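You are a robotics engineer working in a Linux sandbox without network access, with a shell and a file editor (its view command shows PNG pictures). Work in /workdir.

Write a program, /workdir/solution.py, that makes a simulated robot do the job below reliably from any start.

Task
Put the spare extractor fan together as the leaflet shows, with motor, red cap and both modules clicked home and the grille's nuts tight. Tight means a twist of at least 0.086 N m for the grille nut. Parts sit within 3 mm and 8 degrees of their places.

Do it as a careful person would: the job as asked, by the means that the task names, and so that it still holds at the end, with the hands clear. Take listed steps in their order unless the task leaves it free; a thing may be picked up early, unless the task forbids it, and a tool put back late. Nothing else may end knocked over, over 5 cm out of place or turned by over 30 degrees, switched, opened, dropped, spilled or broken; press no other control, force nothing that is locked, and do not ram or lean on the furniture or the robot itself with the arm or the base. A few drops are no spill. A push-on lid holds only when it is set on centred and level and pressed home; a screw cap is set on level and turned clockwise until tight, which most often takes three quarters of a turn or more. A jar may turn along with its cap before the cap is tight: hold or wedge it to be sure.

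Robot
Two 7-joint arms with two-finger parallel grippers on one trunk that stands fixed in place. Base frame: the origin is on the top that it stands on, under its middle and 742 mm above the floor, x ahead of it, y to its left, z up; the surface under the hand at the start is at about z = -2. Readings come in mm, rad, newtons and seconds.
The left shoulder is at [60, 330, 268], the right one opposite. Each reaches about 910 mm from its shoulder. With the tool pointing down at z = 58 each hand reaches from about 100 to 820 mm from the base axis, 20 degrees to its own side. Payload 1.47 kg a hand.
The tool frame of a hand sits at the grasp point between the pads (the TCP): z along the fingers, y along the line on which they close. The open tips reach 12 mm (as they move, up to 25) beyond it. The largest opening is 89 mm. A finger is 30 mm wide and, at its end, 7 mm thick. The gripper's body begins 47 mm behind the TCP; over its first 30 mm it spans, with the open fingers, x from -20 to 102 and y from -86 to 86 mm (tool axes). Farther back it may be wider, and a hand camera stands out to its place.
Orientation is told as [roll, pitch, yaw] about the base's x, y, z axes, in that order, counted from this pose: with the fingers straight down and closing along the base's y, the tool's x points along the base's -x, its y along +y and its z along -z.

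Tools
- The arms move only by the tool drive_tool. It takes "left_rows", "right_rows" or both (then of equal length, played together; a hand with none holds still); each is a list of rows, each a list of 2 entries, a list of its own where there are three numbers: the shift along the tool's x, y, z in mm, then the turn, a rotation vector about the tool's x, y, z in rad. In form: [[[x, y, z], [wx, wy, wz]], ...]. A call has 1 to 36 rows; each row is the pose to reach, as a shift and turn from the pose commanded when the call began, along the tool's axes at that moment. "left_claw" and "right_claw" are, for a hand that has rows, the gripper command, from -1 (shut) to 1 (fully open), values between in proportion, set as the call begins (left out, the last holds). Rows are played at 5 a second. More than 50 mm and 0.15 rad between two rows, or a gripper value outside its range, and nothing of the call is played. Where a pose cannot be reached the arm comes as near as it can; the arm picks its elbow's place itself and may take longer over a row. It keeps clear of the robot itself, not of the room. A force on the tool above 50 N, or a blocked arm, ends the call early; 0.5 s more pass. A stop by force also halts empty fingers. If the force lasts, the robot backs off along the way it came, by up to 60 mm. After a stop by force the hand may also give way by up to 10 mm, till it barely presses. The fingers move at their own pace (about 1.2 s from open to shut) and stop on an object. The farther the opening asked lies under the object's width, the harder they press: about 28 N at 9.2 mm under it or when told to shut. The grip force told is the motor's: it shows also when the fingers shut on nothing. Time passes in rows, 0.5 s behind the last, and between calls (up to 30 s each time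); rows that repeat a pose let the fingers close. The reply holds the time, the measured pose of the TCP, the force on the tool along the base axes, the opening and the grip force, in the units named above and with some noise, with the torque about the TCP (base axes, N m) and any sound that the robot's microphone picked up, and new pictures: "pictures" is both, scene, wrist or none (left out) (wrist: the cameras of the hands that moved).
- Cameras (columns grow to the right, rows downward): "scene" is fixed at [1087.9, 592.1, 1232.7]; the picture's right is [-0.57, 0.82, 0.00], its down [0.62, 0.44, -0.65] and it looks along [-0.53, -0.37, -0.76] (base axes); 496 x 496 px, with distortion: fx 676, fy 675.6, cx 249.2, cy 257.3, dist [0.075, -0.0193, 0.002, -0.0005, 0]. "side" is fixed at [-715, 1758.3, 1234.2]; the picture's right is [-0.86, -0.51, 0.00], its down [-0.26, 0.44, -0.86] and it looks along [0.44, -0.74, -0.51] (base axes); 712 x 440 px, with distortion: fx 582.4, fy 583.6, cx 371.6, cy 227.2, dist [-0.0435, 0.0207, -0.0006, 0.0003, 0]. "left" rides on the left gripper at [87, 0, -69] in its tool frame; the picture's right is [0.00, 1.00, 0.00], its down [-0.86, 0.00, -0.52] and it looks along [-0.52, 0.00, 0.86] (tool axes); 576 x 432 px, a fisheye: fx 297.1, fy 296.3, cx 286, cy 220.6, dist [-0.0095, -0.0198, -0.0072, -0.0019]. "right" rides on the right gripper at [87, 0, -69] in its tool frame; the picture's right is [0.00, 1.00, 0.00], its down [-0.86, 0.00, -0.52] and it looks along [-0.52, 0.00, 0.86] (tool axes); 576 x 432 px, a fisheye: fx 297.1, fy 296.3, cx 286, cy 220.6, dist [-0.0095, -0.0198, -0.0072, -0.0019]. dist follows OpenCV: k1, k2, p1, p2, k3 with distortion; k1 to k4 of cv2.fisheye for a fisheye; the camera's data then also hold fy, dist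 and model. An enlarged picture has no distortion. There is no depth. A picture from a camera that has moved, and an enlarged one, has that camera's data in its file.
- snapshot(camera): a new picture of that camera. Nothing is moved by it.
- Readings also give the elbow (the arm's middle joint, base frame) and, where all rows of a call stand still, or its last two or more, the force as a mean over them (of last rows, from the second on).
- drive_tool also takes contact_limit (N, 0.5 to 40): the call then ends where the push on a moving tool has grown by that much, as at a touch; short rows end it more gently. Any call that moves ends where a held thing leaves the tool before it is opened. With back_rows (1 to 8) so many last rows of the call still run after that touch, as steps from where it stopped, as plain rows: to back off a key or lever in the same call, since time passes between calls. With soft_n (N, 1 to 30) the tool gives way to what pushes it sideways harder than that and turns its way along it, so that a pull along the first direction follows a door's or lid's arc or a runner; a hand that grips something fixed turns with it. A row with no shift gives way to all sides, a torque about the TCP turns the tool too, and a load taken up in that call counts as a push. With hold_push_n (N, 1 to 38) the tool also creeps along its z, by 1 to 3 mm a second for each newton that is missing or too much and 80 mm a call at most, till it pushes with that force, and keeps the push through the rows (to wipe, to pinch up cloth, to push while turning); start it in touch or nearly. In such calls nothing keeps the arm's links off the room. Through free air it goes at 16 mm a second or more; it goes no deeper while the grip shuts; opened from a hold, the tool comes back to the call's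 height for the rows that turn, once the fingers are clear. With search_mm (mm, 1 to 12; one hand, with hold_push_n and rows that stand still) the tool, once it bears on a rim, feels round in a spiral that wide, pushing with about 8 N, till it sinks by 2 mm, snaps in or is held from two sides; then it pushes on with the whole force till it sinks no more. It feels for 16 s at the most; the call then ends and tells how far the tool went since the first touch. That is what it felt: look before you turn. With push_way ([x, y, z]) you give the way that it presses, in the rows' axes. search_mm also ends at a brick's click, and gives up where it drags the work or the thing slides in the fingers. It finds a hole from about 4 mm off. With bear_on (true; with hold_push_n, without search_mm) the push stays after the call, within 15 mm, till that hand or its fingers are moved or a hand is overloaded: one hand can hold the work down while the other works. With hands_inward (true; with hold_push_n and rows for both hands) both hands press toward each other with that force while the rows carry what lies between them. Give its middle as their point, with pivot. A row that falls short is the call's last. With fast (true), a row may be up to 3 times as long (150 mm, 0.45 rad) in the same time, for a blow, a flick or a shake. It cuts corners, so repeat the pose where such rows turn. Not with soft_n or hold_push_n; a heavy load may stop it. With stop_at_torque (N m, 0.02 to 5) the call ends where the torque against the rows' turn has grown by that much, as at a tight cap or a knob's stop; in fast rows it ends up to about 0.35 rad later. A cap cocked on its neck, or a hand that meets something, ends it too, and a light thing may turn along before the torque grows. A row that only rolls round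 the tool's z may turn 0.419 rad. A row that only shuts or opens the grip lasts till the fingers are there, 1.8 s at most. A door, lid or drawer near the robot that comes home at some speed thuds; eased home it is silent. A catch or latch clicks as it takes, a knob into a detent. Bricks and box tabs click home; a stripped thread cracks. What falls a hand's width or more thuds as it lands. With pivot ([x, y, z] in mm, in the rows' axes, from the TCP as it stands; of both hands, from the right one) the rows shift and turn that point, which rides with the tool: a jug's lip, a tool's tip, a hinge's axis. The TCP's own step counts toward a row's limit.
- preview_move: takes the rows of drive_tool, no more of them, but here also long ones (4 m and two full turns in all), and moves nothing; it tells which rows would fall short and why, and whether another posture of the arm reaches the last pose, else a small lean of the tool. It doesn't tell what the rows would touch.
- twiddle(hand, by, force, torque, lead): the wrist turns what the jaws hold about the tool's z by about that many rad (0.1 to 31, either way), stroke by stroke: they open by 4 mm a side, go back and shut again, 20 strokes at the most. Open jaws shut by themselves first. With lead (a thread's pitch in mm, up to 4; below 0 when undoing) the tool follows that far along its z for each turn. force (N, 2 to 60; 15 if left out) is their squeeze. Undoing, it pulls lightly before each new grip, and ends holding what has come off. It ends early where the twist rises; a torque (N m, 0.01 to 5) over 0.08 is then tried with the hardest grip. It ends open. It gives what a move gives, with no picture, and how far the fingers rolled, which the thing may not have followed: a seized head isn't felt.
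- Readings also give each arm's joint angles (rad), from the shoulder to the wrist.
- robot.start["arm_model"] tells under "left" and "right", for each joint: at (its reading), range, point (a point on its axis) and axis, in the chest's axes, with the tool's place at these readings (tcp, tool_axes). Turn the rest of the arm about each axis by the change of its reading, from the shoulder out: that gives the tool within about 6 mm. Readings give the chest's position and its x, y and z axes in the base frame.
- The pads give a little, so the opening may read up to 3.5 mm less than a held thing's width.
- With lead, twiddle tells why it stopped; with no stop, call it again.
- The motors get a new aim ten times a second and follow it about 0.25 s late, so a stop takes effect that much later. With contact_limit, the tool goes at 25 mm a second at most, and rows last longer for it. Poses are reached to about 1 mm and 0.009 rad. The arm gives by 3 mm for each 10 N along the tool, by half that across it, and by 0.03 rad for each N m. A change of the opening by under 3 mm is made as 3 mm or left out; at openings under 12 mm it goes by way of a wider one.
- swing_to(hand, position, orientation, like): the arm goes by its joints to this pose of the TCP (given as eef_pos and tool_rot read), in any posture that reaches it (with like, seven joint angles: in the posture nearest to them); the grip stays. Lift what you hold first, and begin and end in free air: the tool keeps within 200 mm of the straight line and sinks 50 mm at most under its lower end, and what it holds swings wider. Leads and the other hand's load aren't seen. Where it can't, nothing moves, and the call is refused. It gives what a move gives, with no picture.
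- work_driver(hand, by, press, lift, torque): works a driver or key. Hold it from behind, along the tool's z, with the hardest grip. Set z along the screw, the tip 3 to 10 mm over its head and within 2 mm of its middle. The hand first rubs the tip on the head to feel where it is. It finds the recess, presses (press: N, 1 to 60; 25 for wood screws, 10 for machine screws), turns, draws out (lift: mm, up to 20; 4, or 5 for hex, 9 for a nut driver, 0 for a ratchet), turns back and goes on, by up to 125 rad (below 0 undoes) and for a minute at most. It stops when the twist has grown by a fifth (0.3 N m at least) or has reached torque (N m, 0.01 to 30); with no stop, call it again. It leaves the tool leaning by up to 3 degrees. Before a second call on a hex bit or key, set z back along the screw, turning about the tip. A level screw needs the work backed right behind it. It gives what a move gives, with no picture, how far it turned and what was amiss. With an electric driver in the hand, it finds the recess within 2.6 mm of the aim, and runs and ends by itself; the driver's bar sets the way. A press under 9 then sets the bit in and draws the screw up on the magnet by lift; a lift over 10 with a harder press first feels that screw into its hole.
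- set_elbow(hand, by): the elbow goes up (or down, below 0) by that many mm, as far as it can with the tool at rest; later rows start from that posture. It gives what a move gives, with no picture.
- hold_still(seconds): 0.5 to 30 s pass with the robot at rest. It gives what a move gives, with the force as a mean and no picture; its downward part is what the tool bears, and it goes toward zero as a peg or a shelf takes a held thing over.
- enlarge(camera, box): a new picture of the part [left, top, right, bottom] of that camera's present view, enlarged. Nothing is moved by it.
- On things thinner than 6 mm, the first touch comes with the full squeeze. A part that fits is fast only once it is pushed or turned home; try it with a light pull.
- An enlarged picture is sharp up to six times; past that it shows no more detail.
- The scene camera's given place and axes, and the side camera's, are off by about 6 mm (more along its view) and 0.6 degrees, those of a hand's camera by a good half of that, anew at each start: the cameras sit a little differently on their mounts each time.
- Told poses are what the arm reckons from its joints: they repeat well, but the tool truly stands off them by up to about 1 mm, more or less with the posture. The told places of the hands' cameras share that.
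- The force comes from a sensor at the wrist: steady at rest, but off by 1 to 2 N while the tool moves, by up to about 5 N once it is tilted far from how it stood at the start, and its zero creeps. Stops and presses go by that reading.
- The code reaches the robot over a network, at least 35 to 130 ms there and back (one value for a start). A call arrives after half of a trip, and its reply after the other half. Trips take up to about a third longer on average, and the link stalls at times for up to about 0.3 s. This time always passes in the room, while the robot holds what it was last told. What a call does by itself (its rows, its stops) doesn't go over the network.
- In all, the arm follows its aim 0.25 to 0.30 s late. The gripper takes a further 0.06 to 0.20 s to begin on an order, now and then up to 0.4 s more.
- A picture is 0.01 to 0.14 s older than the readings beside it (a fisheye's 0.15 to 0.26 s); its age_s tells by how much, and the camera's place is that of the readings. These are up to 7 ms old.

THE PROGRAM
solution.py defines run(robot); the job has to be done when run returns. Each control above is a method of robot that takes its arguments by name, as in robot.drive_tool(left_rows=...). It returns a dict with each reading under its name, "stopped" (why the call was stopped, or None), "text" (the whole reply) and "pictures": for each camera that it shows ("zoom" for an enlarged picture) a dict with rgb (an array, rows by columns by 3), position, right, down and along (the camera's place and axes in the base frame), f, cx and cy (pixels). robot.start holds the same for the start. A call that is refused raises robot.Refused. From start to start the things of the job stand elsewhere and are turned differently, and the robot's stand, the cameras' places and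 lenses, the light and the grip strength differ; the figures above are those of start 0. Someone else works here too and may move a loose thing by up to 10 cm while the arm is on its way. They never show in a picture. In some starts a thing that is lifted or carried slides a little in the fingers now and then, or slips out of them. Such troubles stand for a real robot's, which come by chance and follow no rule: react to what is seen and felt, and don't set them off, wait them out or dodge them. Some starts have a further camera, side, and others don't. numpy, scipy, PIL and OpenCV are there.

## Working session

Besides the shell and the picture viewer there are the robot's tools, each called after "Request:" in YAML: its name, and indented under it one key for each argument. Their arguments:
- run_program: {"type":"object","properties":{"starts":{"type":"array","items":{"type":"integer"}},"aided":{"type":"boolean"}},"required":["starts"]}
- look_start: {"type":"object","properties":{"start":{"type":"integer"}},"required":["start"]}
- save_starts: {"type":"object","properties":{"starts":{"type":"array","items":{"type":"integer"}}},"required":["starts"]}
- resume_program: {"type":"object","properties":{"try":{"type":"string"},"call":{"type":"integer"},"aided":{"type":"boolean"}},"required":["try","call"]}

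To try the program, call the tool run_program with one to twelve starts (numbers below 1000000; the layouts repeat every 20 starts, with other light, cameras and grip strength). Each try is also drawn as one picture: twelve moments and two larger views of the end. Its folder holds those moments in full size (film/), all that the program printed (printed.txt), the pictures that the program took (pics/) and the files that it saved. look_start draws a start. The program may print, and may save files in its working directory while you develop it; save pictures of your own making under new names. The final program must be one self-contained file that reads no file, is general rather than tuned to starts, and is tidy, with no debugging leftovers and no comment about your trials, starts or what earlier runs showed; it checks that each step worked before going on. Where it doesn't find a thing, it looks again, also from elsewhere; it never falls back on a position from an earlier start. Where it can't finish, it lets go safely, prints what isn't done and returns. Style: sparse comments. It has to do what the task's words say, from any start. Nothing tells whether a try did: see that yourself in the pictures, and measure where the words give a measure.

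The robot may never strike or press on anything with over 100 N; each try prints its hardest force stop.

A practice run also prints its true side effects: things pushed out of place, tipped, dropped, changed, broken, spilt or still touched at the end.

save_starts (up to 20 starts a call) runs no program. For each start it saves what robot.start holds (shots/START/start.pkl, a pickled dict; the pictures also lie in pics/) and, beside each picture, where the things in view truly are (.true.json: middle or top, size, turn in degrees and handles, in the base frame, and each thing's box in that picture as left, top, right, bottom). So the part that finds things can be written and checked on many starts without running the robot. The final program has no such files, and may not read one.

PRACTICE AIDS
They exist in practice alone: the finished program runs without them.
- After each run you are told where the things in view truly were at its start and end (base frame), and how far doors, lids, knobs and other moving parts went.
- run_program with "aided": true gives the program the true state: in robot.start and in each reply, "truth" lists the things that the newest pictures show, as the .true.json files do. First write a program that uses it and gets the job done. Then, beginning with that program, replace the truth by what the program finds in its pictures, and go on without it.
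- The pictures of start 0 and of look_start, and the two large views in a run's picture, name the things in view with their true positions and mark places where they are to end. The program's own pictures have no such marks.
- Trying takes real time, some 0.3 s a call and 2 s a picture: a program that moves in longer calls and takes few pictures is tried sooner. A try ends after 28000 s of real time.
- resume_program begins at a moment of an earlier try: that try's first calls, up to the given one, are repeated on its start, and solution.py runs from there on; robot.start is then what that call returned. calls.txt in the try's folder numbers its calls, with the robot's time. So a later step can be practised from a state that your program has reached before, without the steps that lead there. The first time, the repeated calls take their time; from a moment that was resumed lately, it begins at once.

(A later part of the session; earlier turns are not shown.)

```bash
cd /workdir && cat src/e_hand.py
```

```text
# ---------------------------------------------------------------- the hands

def tool_pose(aim):
    return frame(*aim) @ FINGERS_DOWN


def tip_reach(opening):
    """How far the finger tips stand out beyond the TCP."""
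    return np.sqrt(55 ** 2 - (opening / 2 - 9) ** 2) - 30.3


def gripper_solids(opening):
    tip, solids = tip_reach(opening), [box(64, 110, -150, -46)]
    for side in (-1, 1):
        solids += [box(30, 7, tip - 45, tip, y=side * (opening / 2 + 3.5)),
                   box(28, 13, tip - 45, tip - 9, y=side * (opening / 2 + 6.5)),
                   hull(corners(32, 18, tip - 37, y=side * (opening / 2 + 10)), corners(32, 70, -50, y=side * 48))]
    return solids


HAND_BULK = [box(30, 84, -47, 25), box(40, 140, -80, -15), box(130, 60, -110, -47, x=45)]
LIGHT = 4
STRAY_PER_NEWTON = 0.29


class Hand:
    """One arm with its camera. aim is the commanded x, y, z, yaw, pitch and roll."""

    def __init__(self, robot, name):
        self.robot, self.name = robot, name
        self.side = 1 if name == 'left' else -1
        self.shoulder = np.array([60, 330 * self.side])
        self.sounds = []
        self.read(robot.start)
        self.aim = np.zeros(6)
        self.take_aim_from_reading()
        wound = robot.start[name + '_joint angles'][6] + PI - self.wrist_turn(self.aim[:2], self.aim[3])
        self.aim[3] += self.side * 2 * PI * round(wound / 2 / PI)
        self.push = 0
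        self.table = self.load = None
        self.lens = robot.start['pictures'].get(name) or robot.snapshot(camera=name)['pictures'][name]
        self.mount = inv(self.tool) @ camera_pose(self.lens)
        self.mount_error = np.eye(4)

    def read(self, reply):
        self.reply = reply
        self.at = np.r_[reply[self.name + '_eef_pos'], reply[self.name + '_tool_rot'][::-1]]
        self.tool = tool_pose(self.at)
        self.opening = reply[self.name + '_width']
        self.force = np.array(reply.get(self.name + '_mean force', reply[self.name + '_wrist_force']))
        self.twist = reply[self.name + '_wrist_torque'][2]
        if reply.get('heard'):
            self.sounds.append(str(reply['heard']))
        return reply['stopped']

    def miss(self):
        off = self.at - self.aim
        return np.r_[off[:3], wrap(off[3:])]

    def take_aim_from_reading(self):
        self.aim, self.free_moves = self.aim + self.miss(), 0

    def drive(self, rows, opening=None, **options):
        if opening is not None:
            options[self.name + '_claw'] = float(np.clip(opening / 44.5 - 1, -1, 1))
        return self.read(self.robot.drive_tool(**{self.name + '_rows': rows}, **options))

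    def wrist_turn(self, xy, yaw):
        """How far the wrist stands from its stop, where the camera faces the shoulder."""
        way = xy - self.shoulder
        return self.side * (yaw - np.arctan2(way[1], way[0]))

    def aim_for(self, x, y, z, yaw, pitch=0, roll=0):
        """That aim, with the yaw wound so that the wrist stays within its range."""
        yaws = [w for w in wrap(yaw) + 2 * PI * np.arange(-2, 3) if -0.3 < self.wrist_turn([x, y], w) < 6.2]
        return np.array([x, y, z, min(yaws, key=lambda w: abs(w - self.aim[3])), pitch, roll])

    def aim_at(self, tool):
        angles = Rotation.from_matrix((tool @ FINGERS_DOWN)[:3, :3]).as_euler('xyz')
        return self.aim_for(*tool[:3, 3], *angles[::-1])

    def path(self, aims, step, turn):
        path = [self.aim]
        for aim in aims:
            way = aim - path[-1]
            count = int(max(norm(way[:3]) / step, norm(way[3:]) / turn)) + 1
            path += list(np.linspace(path[-1], aim, count + 1)[1:])
        return path[1:]

    def rows(self, path):
        moves = [inv(tool_pose(self.aim)) @ tool_pose(aim) for aim in path]
        return [[m[:3, 3].tolist(), Rotation.from_matrix(m[:3, :3]).as_rotvec().tolist()] for m in moves]

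    def reaches(self, *aims):
        reply = self.robot.preview_move(**{self.name + '_rows': self.rows(self.path(aims, 150, 0.6))})
        return 'fall short' not in reply['text']

    def go(self, *aims, step=40, settle=0, **options):
        """Move through the aims; gives the reason if the move was stopped."""
        path = self.path(aims, step, 0.12) + [aims[-1]] * settle
        for first in range(0, len(path), 36):
            stopped = self.drive(self.rows(path[first:first + 36]), **options)
            self.aim = path[first:first + 36][-1]
            if not stopped and (norm(self.miss()[:3]) > 6 or norm(self.miss()[3:]) > 0.06):
                stopped = 'out of reach'
            if stopped:
                self.take_aim_from_reading()
                return stopped
        if 'contact_limit' not in options:
            # Readings scatter round the commanded pose, so their running mean recovers it.
            self.free_moves += 1
            self.aim = self.aim + self.miss() / self.free_moves
        return None

    def at_height(self, z):
        return np.r_[self.aim[:2], z, self.aim[3:]]

    def set_opening(self, opening):
        if self.drive([[[0, 0, 0], [0, 0, 0]]], opening):
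            self.take_aim_from_reading()

    def roll(self, angle, **options):
        """A quick turn about the tool's own axis."""
        turns = np.linspace(0, angle, int(abs(angle) / 0.38) + 2)[1:]
        stopped = self.drive([[[0, 0, 0], [0, 0, float(turn)]] for turn in turns], **options)
        self.aim[3] -= angle
        if stopped:
            self.take_aim_from_reading()
        return stopped

    def counter_stray(self, force):
        """The shift that makes up for how this push bends the arm away from its shoulder."""
        inward = np.r_[self.shoulder - self.at[:2], 0] @ self.tool[:3, :3]
        growth, self.push = max(force, LIGHT) - max(self.push, LIGHT), force
        return STRAY_PER_NEWTON * growth * inward / norm(inward)

    def bear(self, rows, **options):
        stopped = self.drive([[shift.tolist(), turn.tolist()] for shift, turn in rows], **options)
        if stopped:
            self.push = LIGHT
        self.take_aim_from_reading()
        return stopped

    def press(self, force, rows=6, turn=0, **options):
        """Push straight down with this force, then turn clockwise."""
        shift, down = self.counter_stray(force), -self.tool[2, :3]
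        moves = [(shift * min(1, (k + 1) / 3), 0 * down) for k in range(rows)]
        moves += [(shift, a * down) for a in np.linspace(0, turn, int(np.ceil(turn / 0.1)) + 1)[1:]]
        return self.bear(moves, hold_push_n=force, push_way=down.tolist(), **options)

    def sink(self, force):
        """Go down until the tool bears on something."""
        for _ in range(4):
            height = self.at[2]
            self.press(force)
            if height - self.at[2] < 1 or self.force[2] > 0.6 * force:
                return

    def push_harder(self):
        return self.bear([(self.counter_stray(self.force[2] + 3) - 1.2 * self.tool[2, :3], np.zeros(3))] * 2)

    def held(self):
        """The pose of the part in the fingers."""
        return self.tool @ self.load.pose

    def clicked(self):
        return any('snap' in sound or 'click' in sound for sound in self.sounds)

    def ease_off(self):
        if self.push:
            self.press(1)
            self.push = 0

    def view(self, picture):
        return View(picture, camera_pose(picture) @ self.mount_error, [(gripper_solids(self.opening), self.tool)])

    def snapshot(self):
        return self.view(self.robot.snapshot(camera=self.name)['pictures'][self.name])

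    def zoom(self, point, radius):
        """An enlarged picture of what lies within the radius round the point."""
        wide = View(self.lens, self.tool @ self.mount @ self.mount_error)
        half = np.clip(self.lens['f'] * np.arctan(radius / norm(point - wide.eye)), 24, 185)
        middle = np.clip(wide.project(point)[0], half, np.subtract(wide.rgb.shape[1::-1], half + 1))
        area = [int(v) for v in np.r_[middle - half, middle + half]]
        return self.view(self.robot.enlarge(camera=self.name, box=area)['pictures']['zoom'])
```

```bash
cd /workdir && cat src/f_job.py
```

```text
# ---------------------------------------------------------------- the job

HIGH = 300
CARRY = 104
TIPS = 24.5
PLAY = 16
STROKE = 2.5
FREE_STROKES = 13
GRIPPED_PUSH = 15
HARDEST_PUSH = 40
HOLD_DOWN = 9
TIGHT = 0.135
TIPPING = 1.35
SLIDES = sorted((abs(down) / 80 + abs(aside) / 40 + abs(tip) / 2, down, aside, tip)
                for down in np.arange(-3, 14, 1.5) for aside in range(-6, 7, 2) for tip in np.arange(-3, 4) / 10)


@dataclass(eq=False)
class Step:
    """A part and its seat in the housing.

    entry: how far over its seat it meets the rim; rest: how far over it a light push may leave it;
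    tips: the height of the finger tips on it; grips: its width for each turn of the hand against it;
    thumb: for a part that clicks, the opening of the fingers that press it and the height at which they bear.
    """
    name: str
    shape: Shape
    seat: np.ndarray
    entry: float
    rest: float
    tips: float
    grips: dict
    thumb: tuple = None


@dataclass
class Load:
    """A part in the fingers: its pose in the tool frame, its width and the place that it came from."""
    shape: Shape
    pose: np.ndarray
    width: float
    origin: np.ndarray


@dataclass
class Grip:
    """A way to take a part: the tool's pose against it, its width there, and a cost."""
    tool: np.ndarray
    width: float
    cost: float


def all_round(width):
    return {k * PI / 6: width for k in range(12)}


def across(length):
    return {0: 24, PI: 24, PI / 2: length, -PI / 2: length}


BESIDE_PLUG = {a + b: 40 for a in (0, PI) for b in (0, -0.4, 0.4)}
INNER_STEPS = [Step('motor', MOTOR, frame(z=4), 14, 4.5, 18, BESIDE_PLUG, (20, 30)),
               Step('impeller', IMPELLER, frame(z=36), 30, 2, 13, all_round(37.3)),
               Step('red cap', CAP, frame(z=58.5), 7.5, 5.5, 2.5, all_round(24), (0, 15.6)),
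               Step('damp sensor module', SENSOR, frame(0, -73, 36), 14, 10, 20, across(32), (14, 33)),
               Step('timer module', TIMER, frame(0, 73, 36), 14, 10, 20, across(44), (14, 33))]
OUTER_STEPS = [Step('grille', GRILLE, frame(z=DECK), 15, 2, 31, {0.64: 40, 0.64 + PI: 40}),
               Step('first nut', NUT, frame(*STUDS[0], LID), 12, 8.5, 3, all_round(26)),
               Step('second nut', NUT, frame(*STUDS[1], LID), 12, 8.5, 3, all_round(26))]
STEPS = INNER_STEPS + OUTER_STEPS


def standing_grips(step):
    """Grips with which the part can be put in; close to its shoulder the hand has to lean."""
    for turn, width in step.grips.items():
        for lean in (0, 0.12, -0.12, -0.2, -0.28, -0.36):
            tips = frame(0, 0, max(step.tips + 8 * abs(lean), 1.5 + 15 * abs(lean)), turn, lean)
            yield Grip(tips @ frame(z=TIPS) @ FINGERS_DOWN, width, 2.5 * bool(lean) + 6 * abs(lean))


def lying_grips(step, pose):
    """Grips across a part that has tipped over. The hand can raise only the end on its camera's side."""
    x, y, _ = apply(pose, [0, 0, 15])
    z = apply(pose, [0, 0, min(15, step.shape.height / 2)])[2]
    lowest = apply(pose, np.vstack(step.shape.edges)[:, :3])[:, 2].min()
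    for turn, width in (step.grips if step.shape.period == PI else all_round(step.grips[0])).items():
        closing = (pose @ frame(yaw=turn))[:3, 1]
        yaw = np.arctan2(-closing[0], closing[1])
        tilt = tilt_of(frame(pitch=TIPPING) @ frame(yaw=-yaw) @ pose)
        for lean in (0, -0.22):
            tips = frame(x, y, z, yaw, lean) @ frame(z=max(-12, lowest + 2 - 15 * lean - z))
            yield Grip(inv(pose) @ tips @ frame(z=TIPS) @ FINGERS_DOWN, width, 8 * abs(closing[2]) + 2 * (tilt + lean))


def crowding(solids, aim, points):
    """A cost for solids of the hand that come close to the points at this aim."""
    points = apply(inv(tool_pose(aim)), points)
    room = min((points @ planes[:, :3].T + planes[:, 3]).max(1).min() for planes in solids)
    return max(0, 6 - room) / 3


class Job:
    def __init__(self, robot):
        self.robot = robot
        self.left, self.right = Hand(robot, 'left'), Hand(robot, 'right')
        self.housing = None
        self.done = []
        self.obstacles = []
        self.lost_at = None

    def other(self, hand):
        return self.left if hand is self.right else self.right

    def assembly(self):
        """The solids of the housing and of the parts in it, with their poses."""
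        if self.housing is None:
            return []
        return [(HOUSING.solids, self.housing)] + [(s.shape.solids, self.housing @ s.seat) for s in self.done]

    def top(self):
        """What shows of the fan from above, and its pose on the housing."""
        covered = any(step.shape is GRILLE for step in self.done)
        return (GRILLE, frame(z=DECK)) if covered else (HOUSING, frame())

    def roof(self):
        return LID if self.top()[0] is GRILLE else DECK

    def free_corner(self, hand):
        """A flat place on top of the fan, on the hand's side."""
        places = apply(self.housing, [[53, 68, self.roof()], [-53, -68, self.roof()]])
        return max(places, key=lambda place: place[1] * hand.side)

    def fan_points(self):
        """Points on the fan that the fingers should keep clear of."""
        points = [outline(150, 190, z, n=14)[:, :3] for z in range(self.roof() - 6, 0, -20)]
        points += [np.c_[STUDS, [z, z]] for z in (60, 75, STUD_TIP)]
        points += [apply(s.seat, ring(min(s.shape.radius, 19), s.shape.height - 4)[:, :3]) for s in self.done]
        return apply(self.housing, np.vstack(points))

    def sits(self, step, pose):
        """Whether a part with this pose has gone into its seat."""
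        seat = self.housing @ step.seat
        return gap(pose, seat) < 4.5 and tilt_of(pose) < 0.12 and -5 < pose[2, 3] - seat[2, 3] < step.rest

    # -- moving

    def move(self, hand, *aims, **options):
        stopped = hand.go(*aims, **options)
        self.check_load(hand)
        if stopped:
            raise Mishap(f'the {hand.name} hand was stopped: {stopped}')

    def check_load(self, hand):
        if hand.load and hand.opening < hand.load.width - 5:
            name, self.lost_at, hand.load = hand.load.shape.name, hand.held(), None
            raise Mishap(f'the {name} slipped out of the fingers')

    def travel(self, hand, aim, **options):
        """Up, across and down."""
        height = max(aim[2], min(hand.aim[2], HIGH))
        self.move(hand, hand.at_height(height), np.r_[aim[:2], height, aim[3:]], aim, settle=2, **options)

    def park(self, hand):
        aim = hand.aim_for(320, 440 * hand.side, HIGH, 0.8 * hand.side)
        if norm(aim - hand.aim) > 5:
            self.travel(hand, aim)

    def let_go(self, hand):
        hand.ease_off()
        if hand.load:
            self.lost_at, hand.load = hand.held(), None
        hand.set_opening(hand.opening + 12)

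    def strain(self, hand, aim):
        """How awkward a pose is: near the robot, the housing, the leaflet's side or the wrist's stops."""
        camera = apply(frame(*aim), [-100, 0, 0])[:2]
        posts = norm(camera - [[60, 330], [60, -330], [-20, 0]], axis=1)
        turn = hand.wrist_turn(aim[:2], aim[3])
        strain = np.sum((170 - posts).clip(0) / 15) + max(0, camera[0] - self.housing[0, 3] - 70) / 25
        strain += 6 * max(0, 0.3 - turn, turn - 5.7)
        wrist = apply(frame(*aim), [0, 0, 247])
        strain += max(0, 135 - np.hypot(norm(wrist[:2] - hand.shoulder) - 76, wrist[2] - 268)) / 3
        marks = np.vstack([outline(150, 190, DECK)[:, :3], corners(150, 190, DECK), np.c_[STUDS, [STUD_TIP] * 2]])
        return strain + crowding(HAND_BULK, aim, apply(self.housing, marks))

    # -- looking

    def with_blockers(self, hand, view, shape):
        """The view, with all that is known to stand in the way of seeing the shape."""
        if hand.load:
            view.blockers.append((hand.load.shape.solids, hand.held()))
        view.blockers += [b for b in self.assembly() if b[0] is not shape.solids]
        return view

    def survey(self, hand, first_y):
        """Pairs of views of the table, from one place after the other."""
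        for x, y in ((335, first_y), (335, 230 - first_y), (400, 400), (300, first_y - 60), (335, -130)):
            views = []
            for aside in (-70, 70):
                side = hand.side * (y + aside)
                yaw = np.arctan2(side - hand.shoulder[1], x - 60) + 0.3 * hand.side if y > 200 else 0
                self.travel(hand, hand.aim_for(x, side, HIGH, yaw, 0.18), opening=None if hand.load else 89)
                views.append(hand.snapshot())
            yield views

    def find_housing(self, hand):
        shape, base = self.top()
        table, heights = (-5, (-14, 0, 14)) if hand.table is None else (hand.table, (0,))
        for views in self.survey(hand, 60):
            for spot in spots(shape, views, table + base[2, 3]):
                pose, share = match(shape, hand.zoom(shape.middle(spot), 150), spot, 15, heights=heights)
                if share > 0.66:
                    self.set_housing(pose @ inv(base))
                    return
        raise GiveUp('the housing was not found')

    def set_housing(self, pose):
        yaw = yaw_of(pose)
        if self.top()[0] is GRILLE:
            yaw = yaw_of(self.housing) + wrap(yaw - yaw_of(self.housing), PI)
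        self.housing = frame(*pose[:3, 3], yaw)

    def feel_table(self, hand):
        """The table's height, from a touch on a free corner of the housing."""
        x, y, z = apply(self.housing, [53, 68, DECK + TIPS + 25])
        self.travel(hand, hand.aim_for(x, y, z, yaw_of(self.housing) - PI / 2), opening=16)
        hand.go(hand.at_height(z - 50), step=3, contact_limit=3)
        hand.press(LIGHT)
        table = hand.at[2] - tip_reach(hand.opening) - DECK
        hand.ease_off()
        self.move(hand, hand.at_height(170), settle=2)
        return table

    def calibrate(self, hand):
        """Learn the table's height, and from views of the housing how the camera sits on its mount."""
        for _ in range(4):
            if self.housing is None:
                self.find_housing(hand)
            views, fits = [], []
            for yaw, z, aside in ((0.1, 220, 0), (1.3, 170, 50), (2.6, 170, -50)):
                x, y, _ = apply(frame(*self.housing[:2, 3], 0, yaw * hand.side), [15, aside * hand.side, 0])
                self.travel(hand, hand.aim_for(x, y, z, yaw * hand.side), opening=89)
                views.append(self.with_blockers(hand, hand.zoom(apply(self.housing, [0, 0, DECK]), 130), HOUSING))
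                fits.append(match(HOUSING, views[-1], self.housing, 25, 0.2, range(-30, 31, 6)))
            fits, shares = zip(*fits)
            _, self.housing, misfit = solve_mount(views, fits, fits[1][2, 3])
            if misfit < 0.5 and min(shares) > 0.7:
                table = self.feel_table(hand)
                view = self.with_blockers(hand, hand.snapshot(), HOUSING)
                error, self.housing, _ = solve_mount(views, fits, table)
                view.pose = view.pose @ error
                if match(HOUSING, view, self.housing, 3, 0)[1] > 0.7:
                    hand.mount_error, hand.table = error, table
                    return
            self.housing = None
        raise GiveUp(f'the {hand.name} camera could not be calibrated')

    def locate_housing(self, hand, view):
        """Measure the housing afresh; tells whether it is still about where it was."""
        shape, base = self.top()
        self.with_blockers(hand, view, shape)
        guess = frame(*self.housing[:2, 3], hand.table, yaw_of(self.housing)) @ base
        for reach, span in ((8, 0.12), (30, 0.5)):
            pose, share = match(shape, view, guess, reach, span)
            if share > 0.72:
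                self.set_housing(pose @ inv(base))
                return True
        return False

    def inspect(self, hand, shape, guess):
        """The pose of a part that may lie in any way, from close views all round; None if it is not there."""
        x, y, z = shape.middle(guess)
        above = [x, y, max(z + 110, hand.table + 150) + shape.size / 4]
        aims = [hand.aim_for(*apply(frame(*above, yaw), [-80, 0, 0]), yaw) for yaw in np.arange(12) * PI / 6]
        views = {}
        for aim in sorted(aims, key=lambda aim: self.strain(hand, aim)):
            if self.strain(hand, aim) < 5 and all(abs(wrap(aim[3] - yaw)) > 1.9 for yaw in views) and hand.reaches(aim):
                self.travel(hand, aim, opening=89)
                views[aim[3]] = self.with_blockers(hand, hand.zoom(shape.middle(guess), shape.size + 38), shape)
        if len(views) < 2:
            return None
        pose, share = match_any_way(shape, list(views.values()), guess)
        return pose if share > 0.65 else None

    def pick_out(self, hand, step, views):
        """The part's pose if it is at one of the places that the views suggest."""
        shape, places = step.shape, spots(step.shape, views, hand.table + TRAY)
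        if self.lost_at is None:
            fits = []
            for spot in places:
                fits.append(match(shape, hand.zoom(shape.middle(spot), shape.radius + 40), spot, 28))
                if fits[-1][1] > 0.75:
                    return fits[-1][0]
            places = [spot for spot, _ in sorted(zip(places, fits), key=lambda entry: -entry[1][1])]
        else:
            places += [spot for spot in spots(shape, views, hand.table + self.roof())
                       if gap(spot, self.housing) < HOUSING.radius] + [self.housing @ step.seat]
            places.sort(key=lambda place: gap(place, self.lost_at))
        taken = [self.housing @ other.seat for other in self.done if other.shape is shape]
        for place in places[:4]:
            pose = self.inspect(hand, shape, place)
            if pose is not None and all(gap(pose, seat) > 15 for seat in taken):
                return pose
        return None

    def find_part(self, hand, step):
        """The part's pose, and points on the other loose parts."""
        for views in self.survey(hand, 230):
            if self.lost_at is not None:
                self.locate_housing(hand, views[0])
            views = [self.with_blockers(hand, view, step.shape) for view in views]
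            pose = self.pick_out(hand, step, views)
            if pose is not None:
                loose = {s.shape for s in STEPS if s not in self.done} - {GRILLE}
                return pose, [apply(place, ring(other.radius, min(other.height, 35))[:, :3]) for other in loose
                              for place in spots(other, views, hand.table + TRAY)[:1 + (other is NUT)]
                              if gap(place, pose) > 30]
        raise GiveUp(f'the {step.name} was not found')

    def measure_part(self, hand, shape, guess, loose=True):
        """The part's pose from one view; where it stands on something flat, that tells its distance."""
        view = self.with_blockers(hand, hand.zoom(shape.middle(guess), shape.size + 20), shape)
        pose, share = refine(shape, [view], match(shape, view, guess, 6, 0)[0], [3, 3, 3, 0.005, 0.005, 0.02])
        if share < 0.6:
            raise Mishap(f'the {shape.name} is not where it was')
        level = min(hand.table + np.array([0, TRAY, self.roof()]), key=lambda z: abs(z - pose[2, 3]))
        if loose and tilt_of(pose) < 0.05 and abs(level - pose[2, 3]) < 4:
            return sunk(frame(*pose[:3, 3], yaw_of(pose)), view, level)
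        return pose

    def look_in_hand(self, hand):
        """Measure afresh how the part sits in the fingers, where it may have slid or tipped."""
        shape, pose, axes = hand.load.shape, hand.held(), hand.tool[:3, :3]
        view = hand.snapshot() if shape is GRILLE else hand.zoom(shape.middle(pose), shape.size + 16)
        pads, best = hand.tool @ frame(z=TIPS - 6), 0
        lifted = norm(pose[:3, 3] - hand.load.origin[:3, 3]) > 10
        spread = [0.25, 0.3, 1] if lifted else [1, 0.3, 0.2]
        for doubt, down, aside, tip in SLIDES:
            if best > 0.88 - doubt:
                break
            guess = frame(z=-down) @ pads @ frame(aside, pitch=tip) @ inv(pads) @ pose
            fit, share = refine(shape, [view], guess, spread + [0.005, 0.02, 0.03], 1, axes)
            if share - doubt > max(best, 0.45):
                best, hand.load.pose = share - doubt, inv(hand.tool) @ fit
        if not best:
            raise Mishap(f'the {shape.name} does not sit right in the fingers')

    # -- taking

    def best_seating(self, hand, step, held, yaw):
        """The part's turn in its seat that suits the hand best, and its cost."""
        count = {0: 24, IMPELLER.period: 14, PI: 2}.get(step.shape.period, 1)
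        ways = []
        for k in range(count):
            turn = frame(yaw=2 * PI * k / count)
            aim = hand.aim_at(self.housing @ step.seat @ turn @ inv(held))
            cost = self.strain(hand, aim) + 0.3 * abs(aim[3] - yaw) + 3 * (count == 2 and k)
            if step.shape is NUT:
                cost += 3 * max(0, hand.wrist_turn(aim[:2], aim[3]) - 1.2)
            ways.append((cost, turn))
        return min(ways, key=lambda way: way[0])

    def best_grip(self, hand, step, pose, obstacles):
        def cost(grip):
            aim = hand.aim_at(pose @ grip.tool)
            total = grip.cost + self.strain(hand, aim) + 0.15 * abs(aim[3] - hand.aim[3]) + 4 * abs(aim[5])
            total += 2 * sum(crowding(solids[grip.width], aim, points) for points in obstacles)
            if standing:
                total += self.best_seating(hand, step, inv(grip.tool), aim[3])[0] + 20 * max(0, -0.4 - aim[4])
            return total

        standing = tilt_of(pose) < LEANING
        solids = {width: gripper_solids(width + PLAY) + HAND_BULK[2:] for width in set(step.grips.values())}
        for grip in sorted(standing_grips(step) if standing else lying_grips(step, pose), key=cost)[:20]:
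            aim = hand.aim_at(pose @ grip.tool)
            if hand.reaches(np.r_[aim[:2], hand.aim[2], aim[3:]], aim):
                return grip
        raise GiveUp(f'the {step.name} is out of reach')

    def take(self, hand, step, pose, neighbours):
        shape = step.shape
        if shape.period == PI and abs(yaw_of(pose)) > PI / 2:
            pose = pose @ frame(yaw=PI)
        grip = self.best_grip(hand, step, pose, [*neighbours, *self.obstacles, self.fan_points()])
        standing = tilt_of(pose) < LEANING
        depth = shape.height - step.tips if standing else 35

        def over(height):
            tool = pose @ grip.tool
            between_fingers = [0, 0, 1] - tool[2, 1] * tool[:3, 1]
            return hand.aim_at(frame(*height * between_fingers) @ tool)

        self.travel(hand, over(150), opening=89)
        pose = self.measure_part(hand, shape, pose)
        self.move(hand, over(depth + 12), settle=2)
        pose = self.measure_part(hand, shape, pose)
        self.move(hand, over(depth + 5), opening=grip.width + PLAY, settle=3)
        if hand.go(over(0), step=5, contact_limit=6) and hand.at[2] > over(2 if self.lost_at is None else 8)[2]:
            self.obstacles.append(apply(hand.tool, corners(20, grip.width + PLAY + 7, TIPS)))
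            raise Mishap(f'the fingers met something on their way to the {shape.name}')
        hand.set_opening(grip.width - 12)
        if not -4 < hand.opening - grip.width < (2 if standing else 6):
            raise Mishap(f'the fingers missed the {shape.name}')
        hand.load = Load(shape, inv(hand.tool) @ pose, hand.opening, pose)
        hand.load.pose[1, 3] -= apply(hand.load.pose, [0, 0, step.tips])[1]
        if standing:
            self.look_in_hand(hand)

    def set_upright(self, hand):
        """Set a part that was taken lying on top of the fan, where the hand has room to tip it up."""
        for yaw in hand.side * np.array([1.57, 2, 1.15]):
            turn = min(([yaw, pitch] for pitch in np.linspace(0, TIPPING, 10)),
                       key=lambda turn: tilt_of(tool_pose([0, 0, 0, *turn]) @ hand.load.pose))
            foot = apply(tool_pose([0, 0, 0, *turn]) @ hand.load.pose, [0, 0, 10])
            above, near, down = (hand.aim_for(*self.free_corner(hand) - foot + [0, 0, z], *turn) for z in (110, 35, 0))
            if hand.reaches(hand.at_height(above[2]), above, down):
                self.move(hand, hand.at_height(above[2]), above, near, step=25, settle=2)
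                hand.go(down, step=3, contact_limit=3)
                hand.press(2)
                self.let_go(hand)
                self.move(hand, above, hand.aim_for(*above[:2], 220, yaw))
                return
        raise Mishap(f'there is no room to set the {hand.load.shape.name} upright')

    def fetch(self, hand, step):
        """Take the part, setting it upright first if it lies; leave it if it is in its seat already."""
        for _ in range(5):
            pose, neighbours = self.find_part(hand, step)
            if self.sits(step, pose):
                return
            self.take(hand, step, pose, neighbours)
            if tilt_of(pose) < LEANING:
                return
            self.set_upright(hand)
        raise GiveUp(f'the {step.name} does not stay upright')

    # -- putting in place

    def watch_housing(self, watcher):
        """Bring the free hand to where it sees the housing from the side, and measure it."""
        for _ in range(2):
            x, y = self.housing[:2, 3] + [10, 215 * watcher.side]
            self.travel(watcher, watcher.aim_for(x, y, 220, 0.1 * watcher.side, 0.3, -0.75 * watcher.side), opening=89)
            if self.locate_housing(watcher, watcher.zoom(apply(self.housing, [0, 0, LID]), 140)):
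                return
            self.find_housing(watcher)
        raise Mishap('the housing cannot be seen from the side')

    def line_up(self, hand, step):
        """Measure the part against the housing. The grille hides it, so the other hand watches."""
        if step.shape is GRILLE:
            view = self.other(hand).zoom(apply(self.housing, [0, 0, LID]), 140)
            view.blockers.append((HAND_BULK, hand.tool))
            pose, share = match(GRILLE, view, hand.held(), 8, 0.1, (-3, 0, 3))
            if share > 0.6:
                hand.load.pose = inv(hand.tool) @ pose
        elif not self.locate_housing(hand, hand.snapshot()):
            self.find_housing(hand)
            return False
        return True

    def insert(self, hand, step):
        """Carry the part over its seat and lower it with a light push."""
        turn = self.best_seating(hand, step, hand.load.pose, hand.aim[3])[1]

        def over(height):
            return hand.aim_at(frame(z=height) @ self.housing @ step.seat @ turn @ inv(hand.load.pose))

        if step.shape is GRILLE:
            self.watch_housing(self.other(hand))
        for _ in range(3):
            self.travel(hand, over(CARRY - step.seat[2, 3]), step=25)
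            self.look_in_hand(hand)
            if not self.line_up(hand, step):
                continue
            self.move(hand, over(CARRY - step.seat[2, 3] - 8), settle=2)
            hand.go(over(step.entry + 3), step=5, contact_limit=5)
            self.check_load(hand)
            hand.sink(LIGHT)
            if not self.sits(step, hand.held()):
                hand.sink(2 * LIGHT)
            if not self.sits(step, hand.held()):
                hand.press(2 * LIGHT, search_mm=3)
            self.check_load(hand)
            if self.sits(step, hand.held()):
                return
            hand.ease_off()
        raise Mishap(f'the {step.name} did not go in')

    def leave_in_seat(self, hand, step):
        """Push the part as far as the grip allows, or start its thread, and let it go."""
        if step.thumb and not hand.clicked():
            hand.press(GRIPPED_PUSH)
        elif step.shape is NUT:
            hand.press(LIGHT, 3, 1.6, pivot=hand.load.pose[:3, 3].tolist())
        self.let_go(hand)

    def click_home(self, hand, step):
        """Press the part with the finger tips from above until it clicks."""
        opening, height = step.thumb
        x, y, home = apply(self.housing @ step.seat, [0, 0, height + tip_reach(opening)])
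        self.travel(hand, hand.aim_for(x, y, home + step.rest + 6, hand.aim[3]))
        hand.set_opening(opening)
        hand.sink(LIGHT)
        hand.press(GRIPPED_PUSH)
        for _ in range(25):
            if hand.clicked() or hand.force[2] > HARDEST_PUSH or hand.at[2] < home - 4 or hand.push_harder():
                break
        if not hand.clicked() and abs(hand.at[2] - home) > 1.5:
            raise Mishap(f'the {step.name} did not click home')
        hand.ease_off()

    def tightens(self, hand):
        """Go on in small steps, since the hand springs back from a stop; tells whether the twist holds up."""
        hand.press(HOLD_DOWN, 4)
        high = 0
        for _ in range(9):
            hand.press(HOLD_DOWN, 1, 0.06)
            high += hand.twist > TIGHT
            if high == 3:
                return True
        return False

    def screw_tight(self, hand, step):
        """Run the nut down and tighten it; the push keeps the fan from turning along."""
        def over(nut, height):
            x, y = nut[:2, 3]
            yaw = np.arctan2(y - hand.shoulder[1], x - hand.shoulder[0]) + 0.15 * hand.side
            return hand.aim_for(x, y, hand.table + LID + height + TIPS, yaw)

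        nut = self.housing @ step.seat @ frame(z=5)
        self.travel(hand, np.r_[over(nut, 24)[:3], hand.aim[3], 0, 0], opening=60)
        start = over(self.measure_part(hand, NUT, nut, loose=False), 6)
        resisted = False
        for stroke in range(3 * FREE_STROKES):
            hand.roll(hand.aim[3] - start[3])
            self.move(hand, start)
            hand.set_opening(14)
            if abs(hand.opening - 2 * NUT.radius) > 4:
                raise Mishap(f'the {step.name} is not on its stud')
            if stroke == 0:
                hand.press(LIGHT, 4, STROKE, stop_at_torque=0.08)
            elif stroke < FREE_STROKES and not resisted:
                resisted = hand.roll(STROKE, stop_at_torque=0.08)
            elif hand.press(HOLD_DOWN, 4, STROKE, stop_at_torque=0.1) and self.tightens(hand):
                self.let_go(hand)
                return
            self.let_go(hand)
        raise GiveUp(f'the {step.name} does not get tight')

    # -- the course of the job

    def recover(self, hand):
        """Put back what the hand holds and lift it clear."""
        try:
            hand.ease_off()
            if hand.load:
                aim = hand.aim_at(hand.load.origin @ inv(hand.load.pose))
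                self.travel(hand, aim + [0, 0, CARRY, 0, 0, 0], step=25)
                hand.go(aim - [0, 0, 5, 0, 0, 0], step=4, contact_limit=3)
                hand.press(2)
        except (Mishap, self.robot.Refused) as trouble:
            print(f'While putting a part back: {trouble}.')
        self.let_go(hand)
        hand.go(hand.at_height(max(hand.aim[2], 190)), settle=2)

    def persist(self, name, action, hand, *details):
        """Do the action with the other hand out of the way, and again after a mishap."""
        for _ in range(7):
            try:
                self.park(self.other(hand))
                return action(hand, *details)
            except (Mishap, self.robot.Refused) as trouble:
                print(f'Trying the {name} again: {trouble}.')
                self.recover(hand)
        raise GiveUp(f'the {name} went wrong too often')

    def fit(self, hand, step):
        self.fetch(hand, step)
        hand.sounds.clear()
        if hand.load:
            self.insert(hand, step)
            self.leave_in_seat(hand, step)
        if step.thumb and not hand.clicked():
            self.click_home(hand, step)
        elif step.shape is NUT:
            self.screw_tight(hand, step)
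        hand.go(hand.at_height(190), settle=2)
        self.done.append(step)
        self.lost_at, self.obstacles = None, []

    def work(self):
        try:
            for hand in (self.right, self.left):
                self.persist('calibration', self.calibrate, hand)
            for step in STEPS:
                self.persist(step.name, self.fit, self.left if step in INNER_STEPS else self.right, step)
            print('The fan is put together.')
        except (GiveUp, self.robot.Refused) as reason:
            print(f'Stopped: {reason}. Not done:', ', '.join(s.name for s in STEPS if s not in self.done))
        for hand in (self.left, self.right):
            try:
                self.recover(hand)
                self.park(hand)
            except (Mishap, self.robot.Refused) as trouble:
                print(f'While drawing back: {trouble}.')


def run(robot):
    Job(robot).work()
```

```bash
cd /workdir && cat src/c_view.py src/d_find.py; cat src/devtail.py; cat build.sh
```

```text
# ---------------------------------------------------------------- measuring in pictures

def camera_pose(picture):
    pose = np.eye(4)
    pose[:3] = np.column_stack([picture[k] for k in ('right', 'down', 'along', 'position')])
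    return pose


class View:
    """A picture, the pose of its camera and the solids (with their poses) that block the sight."""

    def __init__(self, picture, pose, blockers=()):
        self.picture, self.pose, self.blockers = picture, pose, list(blockers)
        self.rgb = picture['rgb']

    @property
    def eye(self):
        return self.pose[:3, 3]

    def project(self, points):
        pic = self.picture
        q = (np.atleast_2d(points) - self.eye) @ self.pose[:3, :3]
        if pic.get('model') == 'fisheye':
            r = np.hypot(q[:, 0], q[:, 1]) + 1e-9
            angle = np.minimum(np.arctan2(r, q[:, 2]), 1.3)
            scale = angle * np.polyval([*pic['dist'][::-1], 1], angle ** 2) / r
        else:
            scale = 1 / np.maximum(q[:, 2], 1)
        return q[:, :2] * scale[:, None] * [pic['f'], pic.get('fy', pic['f'])] + [pic['cx'], pic['cy']]

    def sees(self, points):
        uv, rays = self.project(points), points - self.eye
        seen = (uv > 5).all(1) & (uv < np.subtract(self.rgb.shape[1::-1], 6)).all(1)
        seen &= rays @ self.pose[:3, 2] > np.cos(1.0) * norm(rays, axis=1)
        for solids, pose in self.blockers:
            back = inv(pose)
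            seen[seen] = ~hidden(apply(back, points[seen]), apply(back, self.eye), solids, 0.6)
        return seen

    def colours(self, points):
        at = self.project(points)[None].astype(np.float32)
        return cv2.remap(self.rgb, at, None, cv2.INTER_LINEAR)[0].astype(np.float32)

    def pixels_per_mm(self, point):
        return self.picture['f'] / max((point - self.eye) @ self.pose[:3, 2], 20)

    def project_edges(self, edges, pose):
        """Pixels and pixel normals of a shape's edge points."""
        uv = self.project(apply(pose, edges[:, :3]))
        way = self.project(apply(pose, edges[:, :3] + 0.1 * edges[:, 3:])) - uv
        return uv, np.c_[-way[:, 1], way[:, 0]] / (norm(way, axis=1)[:, None] + 1e-9)

    def edge_maps(self, scale):
        """How clearly the shrunk picture shows an edge, for each of 12 normal directions."""
        small = cv2.resize(self.tones, None, fx=scale, fy=scale, interpolation=cv2.INTER_AREA)
        gx, gy = cv2.Sobel(small, -1, 1, 0) / 4, cv2.Sobel(small, -1, 0, 1) / 4
        maps = np.array([norm(gx * np.cos(a) + gy * np.sin(a), axis=2) for a in np.arange(12) * PI / 12])
        maps = (maps - 1.2 * np.roll(maps, 6, 0)).clip(0)
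        return (maps / (maps + 25)).astype(np.float32)

    @cached_property
    def tones(self):
        # The root evens out the contrast of dark and bright things.
        return cv2.GaussianBlur(20 * np.sqrt(self.rgb.astype(np.float32) + 10), (0, 0), 0.8)

    def nearest_edges(self, uv, normals, reach):
        """Sub-pixel edges along the normals, and whether each is a clear one."""
        steps = np.arange(-np.ceil(reach) - 2, np.ceil(reach) + 2.1, 0.5)
        profile = 0
        for aside in (-3, -1.5, 0, 1.5, 3):
            start = uv + aside * normals[:, ::-1] * [-1, 1]
            at = (start[:, None] + steps[:, None] * normals[:, None]).astype(np.float32)
            profile = profile + cv2.remap(self.tones, at, None, cv2.INTER_LINEAR, borderMode=cv2.BORDER_REPLICATE) / 5
        rise, steps = norm(profile[:, 4:] - profile[:, :-4], axis=2), steps[3:-3]
        before, here, after = rise[:, :-2], rise[:, 1:-1], rise[:, 2:]
        merit = (here >= before) * (here > after) * here * np.exp(-(steps / reach) ** 2)
        best = np.arange(len(uv)), merit.argmax(1)
        a, b, c = before[best], here[best], after[best]
        offset = steps[best[1]] + 0.25 * np.clip((a - c) / (a - 2 * b + c - 1e-6), -1, 1)
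        return uv + offset[:, None] * normals, (merit[best] > 0) & (b > 7)


def search(shape, view, poses, reach, cell, axes=np.eye(3)[:2]):
    """The poses, each shifted along the axes to where it matches best, the best first."""
    middle = shape.middle(poses[0])
    scale = min(1, 1 / (cell * view.pixels_per_mm(middle)))
    maps = view.edge_maps(scale)
    maps[:, [0, -1]] = maps[:, :, [0, -1]] = 0
    steps = np.arange(-reach, reach + 0.01, cell)
    shifts = np.stack(np.meshgrid(*[steps] * len(axes)), -1).reshape(-1, len(axes))
    found = [(0, poses[0])]
    for pose in poses:
        edges = shape.seen_edges(pose, view)
        if len(edges) < 15:
            continue
        uv, normals = view.project_edges(edges, pose)
        points = apply(pose, edges[:, :3])
        slopes = np.array([view.project(points + axis) - uv for axis in axes])
        at = ((uv + 0.5 + np.tensordot(shifts, slopes, 1)) * scale).astype(int)
        way = np.round(np.arctan2(normals[:, 1], normals[:, 0]) * 12 / PI).astype(int) % 12
        merit = maps[way, at[..., 1].clip(0, maps.shape[1] - 1), at[..., 0].clip(0, maps.shape[2] - 1)].mean(1)
        found.append((merit.max(), frame(*shifts[merit.argmax()] @ axes) @ pose))
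    return [pose for _, pose in sorted(found, key=lambda entry: -entry[0])]


def refine(shape, views, pose, spread, cell=1.0, axes=np.eye(3)):
    """Fit the pose to the edges in the views; also gives the share of the edges that match.

    spread tells how far each of the three shifts and three turns may be off.
    """
    spread, change, share = np.array(spread, float), np.zeros(6), 0
    spread[5] *= bool(shape.period)
    for reach in (2 * cell, cell, 0.6, 0.4):
        now, matches, total = nudged(pose, change * spread, axes), [], 0
        for view in views:
            edges = shape.seen_edges(now, view)
            if len(edges) < 15:
                continue
            density = view.pixels_per_mm(shape.middle(now))
            uv, normals = view.project_edges(edges, now)
            found, clear = view.nearest_edges(uv, normals, max(2, reach * density))
            matches.append((view, edges[clear, :3], found[clear], normals[clear], max(1.2, 0.4 * density)))
            total += len(edges)
        if len(matches) < min(len(views), 2):
            return now, 0

        def misfit(c):
            trial = nudged(pose, c * spread, axes)
            return np.concatenate([((v.project(apply(trial, p)) - uv) * n).sum(1) / unit
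                                   for v, p, uv, n, unit in matches])

        for _ in range(4):
            error = misfit(change)
            slope = np.column_stack([(misfit(change + 1e-3 * e) - error) / 1e-3 for e in np.eye(6)])
            weighted = slope.T / (1 + (error / reach) ** 2)
            change = change - np.linalg.solve(weighted @ slope + np.eye(6), weighted @ error + change)
        share = (abs(misfit(change)) < 1).sum() / total
    return nudged(pose, change * spread, axes), share


def turned(shape, pose, span, cell):
    """The pose turned about the upright through its middle, in steps over the span."""
    count = int(span * shape.size / cell / 1.5) // 2 * 2 + 1
    middle = frame(*shape.middle(pose))
    return [middle @ frame(yaw=span * (k - count // 2) / count) @ inv(middle) @ pose for k in range(count)]


def spots(shape, views, level):
    """Places on the level where the shape's colour stands out in all the views, the likeliest first."""
    blob, cell = shape.blob, 2
    grid = np.dstack(np.meshgrid(np.arange(80, 700, cell), np.arange(-640, 640, cell), level + blob.height))
    points, merits = grid.reshape(-1, 3), []
    for view in views:
        uv = view.project(points).reshape(*grid.shape[:2], 2).astype(np.float32)
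        cue = cv2.GaussianBlur(blob.cue(view.rgb.astype(np.float32)), (0, 0), 0.8)
        cue = cv2.remap(cue, uv, None, cv2.INTER_LINEAR, borderMode=cv2.BORDER_REPLICATE)
        inner, outer = (np.array([np.roll(cue, p[:2].round().astype(int), (0, 1)) for p in ring(r / cell, 0, n=20)])
                        for r in (blob.inner, blob.outer))
        merit = cv2.GaussianBlur(np.tanh((inner - outer) / 0.15).mean(0), (0, 0), (blob.outer - blob.inner) / 12)
        coarse = grid[2::5, 2::5]
        seen = view.sees(coarse.reshape(-1, 3)).reshape(coarse.shape[:2]).repeat(5, 0).repeat(5, 1)
        merits.append(np.where(seen, cv2.dilate(merit, np.ones((int(blob.inner / 16) * 2 + 3,) * 2)), np.nan))
    merit = np.nan_to_num(merits, nan=0.5).min(0) + 0.2 * np.nan_to_num(merits, nan=-0.5).mean(0)
    merit = cv2.GaussianBlur(merit, (0, 0), 1.5)
    found = []
    while merit.max() > 0.42 and len(found) < 5:
        found.append(points[merit.argmax(), :2])
        merit[norm(grid[..., :2] - found[-1], axis=2) < blob.outer + 8] = 0
    return [frame(*xy, level) for xy in found]


def plug_turn(view, pose):
    """The turn that brings the motor's plug to where the view shows orange."""
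    around = ring(22.3, 24, n=120)[:, :3] * [-1, -1, 1]
    rgb = view.colours(apply(pose, around))
    orange = ((rgb[:, 0] - rgb[:, 2]) / (rgb[:, 0] + rgb[:, 2] + 30)).clip(0) ** 2
    return frame(yaw=2 * PI * uniform_filter1d(orange, 7, mode='wrap').argmax() / len(around))


def match(shape, view, guess, reach, span=2 * PI, heights=(0,)):
    """The upright pose near the guess that fits the view best, and the share of its edges that match."""
    cell = np.clip(shape.radius / 40, 1, 2.5)
    poses = [frame(z=z) @ p for z in heights for p in turned(shape, guess, min(span, shape.period), cell)]
    pose = search(shape, view, poses, reach, cell)[0]
    if shape is MOTOR and span > PI:
        pose = search(shape, view, turned(shape, pose @ plug_turn(view, pose), 0.5, cell), 2, cell)[0]
    return refine(shape, [view], pose, [5, 5, 1 + np.ptp(heights) / 4, 0.005, 0.005, 0.1], cell)


def attitudes(shape):
    """Turns that cover all the ways in which the shape may lie; wide things only lean."""
    step = min(PI / 12, 14 / shape.size)
    spins = np.arange(0, shape.period - step / 2, step) if 0 < shape.period <= PI else [0]
    for tilt in np.arange(0, (PI if shape.size < 40 else LEANING) + 0.01, step):
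        for way in np.linspace(0, 2 * PI, max(1, round(2 * PI * np.sin(tilt) / step)), endpoint=False):
            yield from (frame(yaw=way, pitch=tilt) @ frame(yaw=spin) for spin in spins)


def match_any_way(shape, views, guess):
    """The pose near the guess, upright or not, that fits the views best, and the share of its edges that match."""
    cell, reach = max(1.2, shape.size / 16), 24 + shape.size / 3
    poses = [frame(*shape.middle(guess)) @ turn @ frame(z=-shape.height / 2) for turn in attitudes(shape)]
    fits = []
    for first, second in zip(views, views[1:] + views[:1]):
        for pose in search(shape, first, poses, reach, cell)[:12]:
            ray = shape.middle(pose) - first.eye
            pose = search(shape, second, [pose], reach, cell, np.array([ray / norm(ray)]))[0]
            for coarse in (cell, cell, 1):
                pose, share = refine(shape, views, pose, [5, 5, 5, 0.2, 0.2, 0.2], coarse, pose[:3, :3])
            fits.append((pose, share))
    return max(fits, key=lambda fit: (fit[1] - 0.55) * sum(len(shape.seen_edges(fit[0], view)) for view in views))


def sunk(pose, view, z):
    """The pose moved along the line of sight to that height."""
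    ray = pose[:3, 3] - view.eye
    return frame(*ray * (z - pose[2, 3]) / ray[2]) @ pose


def solve_mount(views, fits, height):
    """The camera's error on its mount that makes all the fits one level housing at that height.

    Also gives that housing and the misfit that is left.
    """
    marks = corners(150, 190, DECK)

    def poses(c):
        return nudged(np.eye(4), c[:6]), frame(c[6], c[7], height, c[8])

    def misfit(c):
        error, housing = poses(c)
        offsets = [(View(v.picture, v.pose @ error).project(apply(housing, marks)) - v.project(apply(fit, marks)))
                   / v.pixels_per_mm(fit[:3, 3]) for v, fit in zip(views, fits)]
        return np.r_[np.ravel(offsets), c[:3] / 20, c[3:6] / 0.025]

    best = least_squares(misfit, np.r_[np.zeros(6), fits[0][:2, 3], yaw_of(fits[0])], x_scale='jac')
    return *poses(best.x), best.fun[:-6].std()




# ---- development only
import pickle as _pickle, time as _time, traceback as _tb, sys as _sys
_T = open('trace.txt', 'w')
def _say(*a):
    print(*a, file=_T, flush=True)
def _p6(p):
    return ' '.join(f'{v:.1f}' for v in np.r_[p[:3, 3], np.degrees(Rotation.from_matrix(p[:3, :3]).as_euler('xyz'))])
class _Recorder:
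    def __init__(s, robot):
        s.robot, s.start, s.Refused, s.log = robot, robot.start, robot.Refused, []
    def __getattr__(s, name):
        def call(**kw):
            r = getattr(s.robot, name)(**kw)
            slim = dict(r); slim['pictures'] = {c: {k: v for k, v in p.items() if k != 'rgb'} for c, p in r.get('pictures', {}).items()}
            s.log.append((name, kw, slim))
            for p in r.get('pictures', {}).values(): p['call'] = len(s.log)
            h = kw.get('hand') or ('left' if 'left_rows' in kw else 'right')
            opt = ' '.join(f'{k.replace(h + "_", "")}={len(v) if "rows" in k else round(v, 2) if isinstance(v, float) else v}' for k, v in kw.items() if k not in ('hand', 'push_way', 'pivot'))
            if h + '_eef_pos' in r:
                more = [l for l in r['text'].split('\n') if not l.startswith(('time', 'left_', 'right_', 'chest', 'head pan', 'stops so far', 'left joints', 'right joints'))]
                _say(len(s.log), h[0].upper(), '' if name == 'drive_tool' else name, opt, '>', *r[h + '_eef_pos'], '|', *r[h + '_tool_rot'], 'F', *r.get(h + '_mean force', r[h + '_wrist_force']), 'Tz', r[h + '_wrist_torque'][2], 'w', r[h + '_width'], 'g', r[h + '_grasp_force'], 't', r['time'], *more)
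            elif name == 'preview_move':
                _say(len(s.log), name, r['text'][:150])
            return r
        return call
_fits = []
_refine = refine
def refine(shape, views, pose, *a, **k):
    p, sh = _refine(shape, views, pose, *a, **k)
    who = _sys._getframe(1)
    if who.f_code.co_name == 'match_any_way': return p, sh
    while who.f_code.co_name in ('match', '<genexpr>', '<listcomp>'): who = who.f_back
    _say('    fit', len(_fits), who.f_code.co_name, shape.name, _p6(p), f'{sh:.2f}')
    _fits.append((who.f_code.co_name, shape.name, pose, p, sh, [(v.picture.get('call'), v.pose, v.blockers) for v in views]))
    return p, sh
def _traced(name, show):
    f = getattr(Job, name)
    def g(self, *a, **k):
        if show is None: _say('==', name, *[x.name for x in a if hasattr(x, 'name')])
        r = f(self, *a, **k)
        if show: _say('  #', name, show(self, r, *a))
        return r
    setattr(Job, name, g)
for _n in ('take', 'insert', 'click_home', 'screw_tight', 'recover', 'find_housing', 'fit', 'set_upright'): _traced(_n, None)
_traced('sits', lambda j, r, s, p: f'{s.name} {r} rel ' + _p6(inv(j.housing @ s.seat) @ p))
_traced('best_grip', lambda j, r, h, s, p, o: f'{r.width} ' + _p6(p @ r.tool @ FINGERS_DOWN))
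_any = match_any_way
def match_any_way(shape, views, guess):
    t = _time.process_time(); p, sh = _any(shape, views, guess)
    _say('    fit', len(_fits), 'inspect', shape.name, _p6(p), 'tilt', round(np.degrees(tilt_of(p))), 'cpu', round(_time.process_time() - t), f'{sh:.2f}')
    _fits.append(('inspect', shape.name, guess, p, sh, [(v.picture.get('call'), v.pose, v.blockers) for v in views]))
    return p, sh
_traced('calibrate', lambda j, r, h: f'{h.name} mount {_p6(h.mount_error)} housing {_p6(j.housing)}')
_traced('look_in_hand', lambda j, r, h: h.load.shape.name + ' ' + _p6(FINGERS_DOWN @ h.load.pose))
_print = print
def print(*a, **k):
    if 'file' not in k: _print('!!', *a, file=_T, flush=True)
    _print(*a, **k)
_run = run
def run(robot):
    global _REC
    _REC = _Recorder(robot); t0 = _time.time()
    try:
        _run(_REC)
    except Exception:
        _say(_tb.format_exc()); print(_tb.format_exc()[-400:])
    finally:
        st = dict(robot.start); st['pictures'] = {c: {k: v for k, v in p.items() if k != 'rgb'} for c, p in st.get('pictures', {}).items()}
        _pickle.dump((st, _REC.log), open('log.pkl', 'wb')); _pickle.dump(_fits, open('fits.pkl', 'wb'))
        print('wall', round(_time.time() - t0), 'cpu', round(_time.process_time()))
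#!/bin/bash
# build.sh [tail files...] : lib.py = all clean pieces; solution.py = lib + given tails
cat src/[a-z]_*.py > lib.py
if [ "$1" != "" ]; then cat lib.py "$@" > solution.py; fi
```

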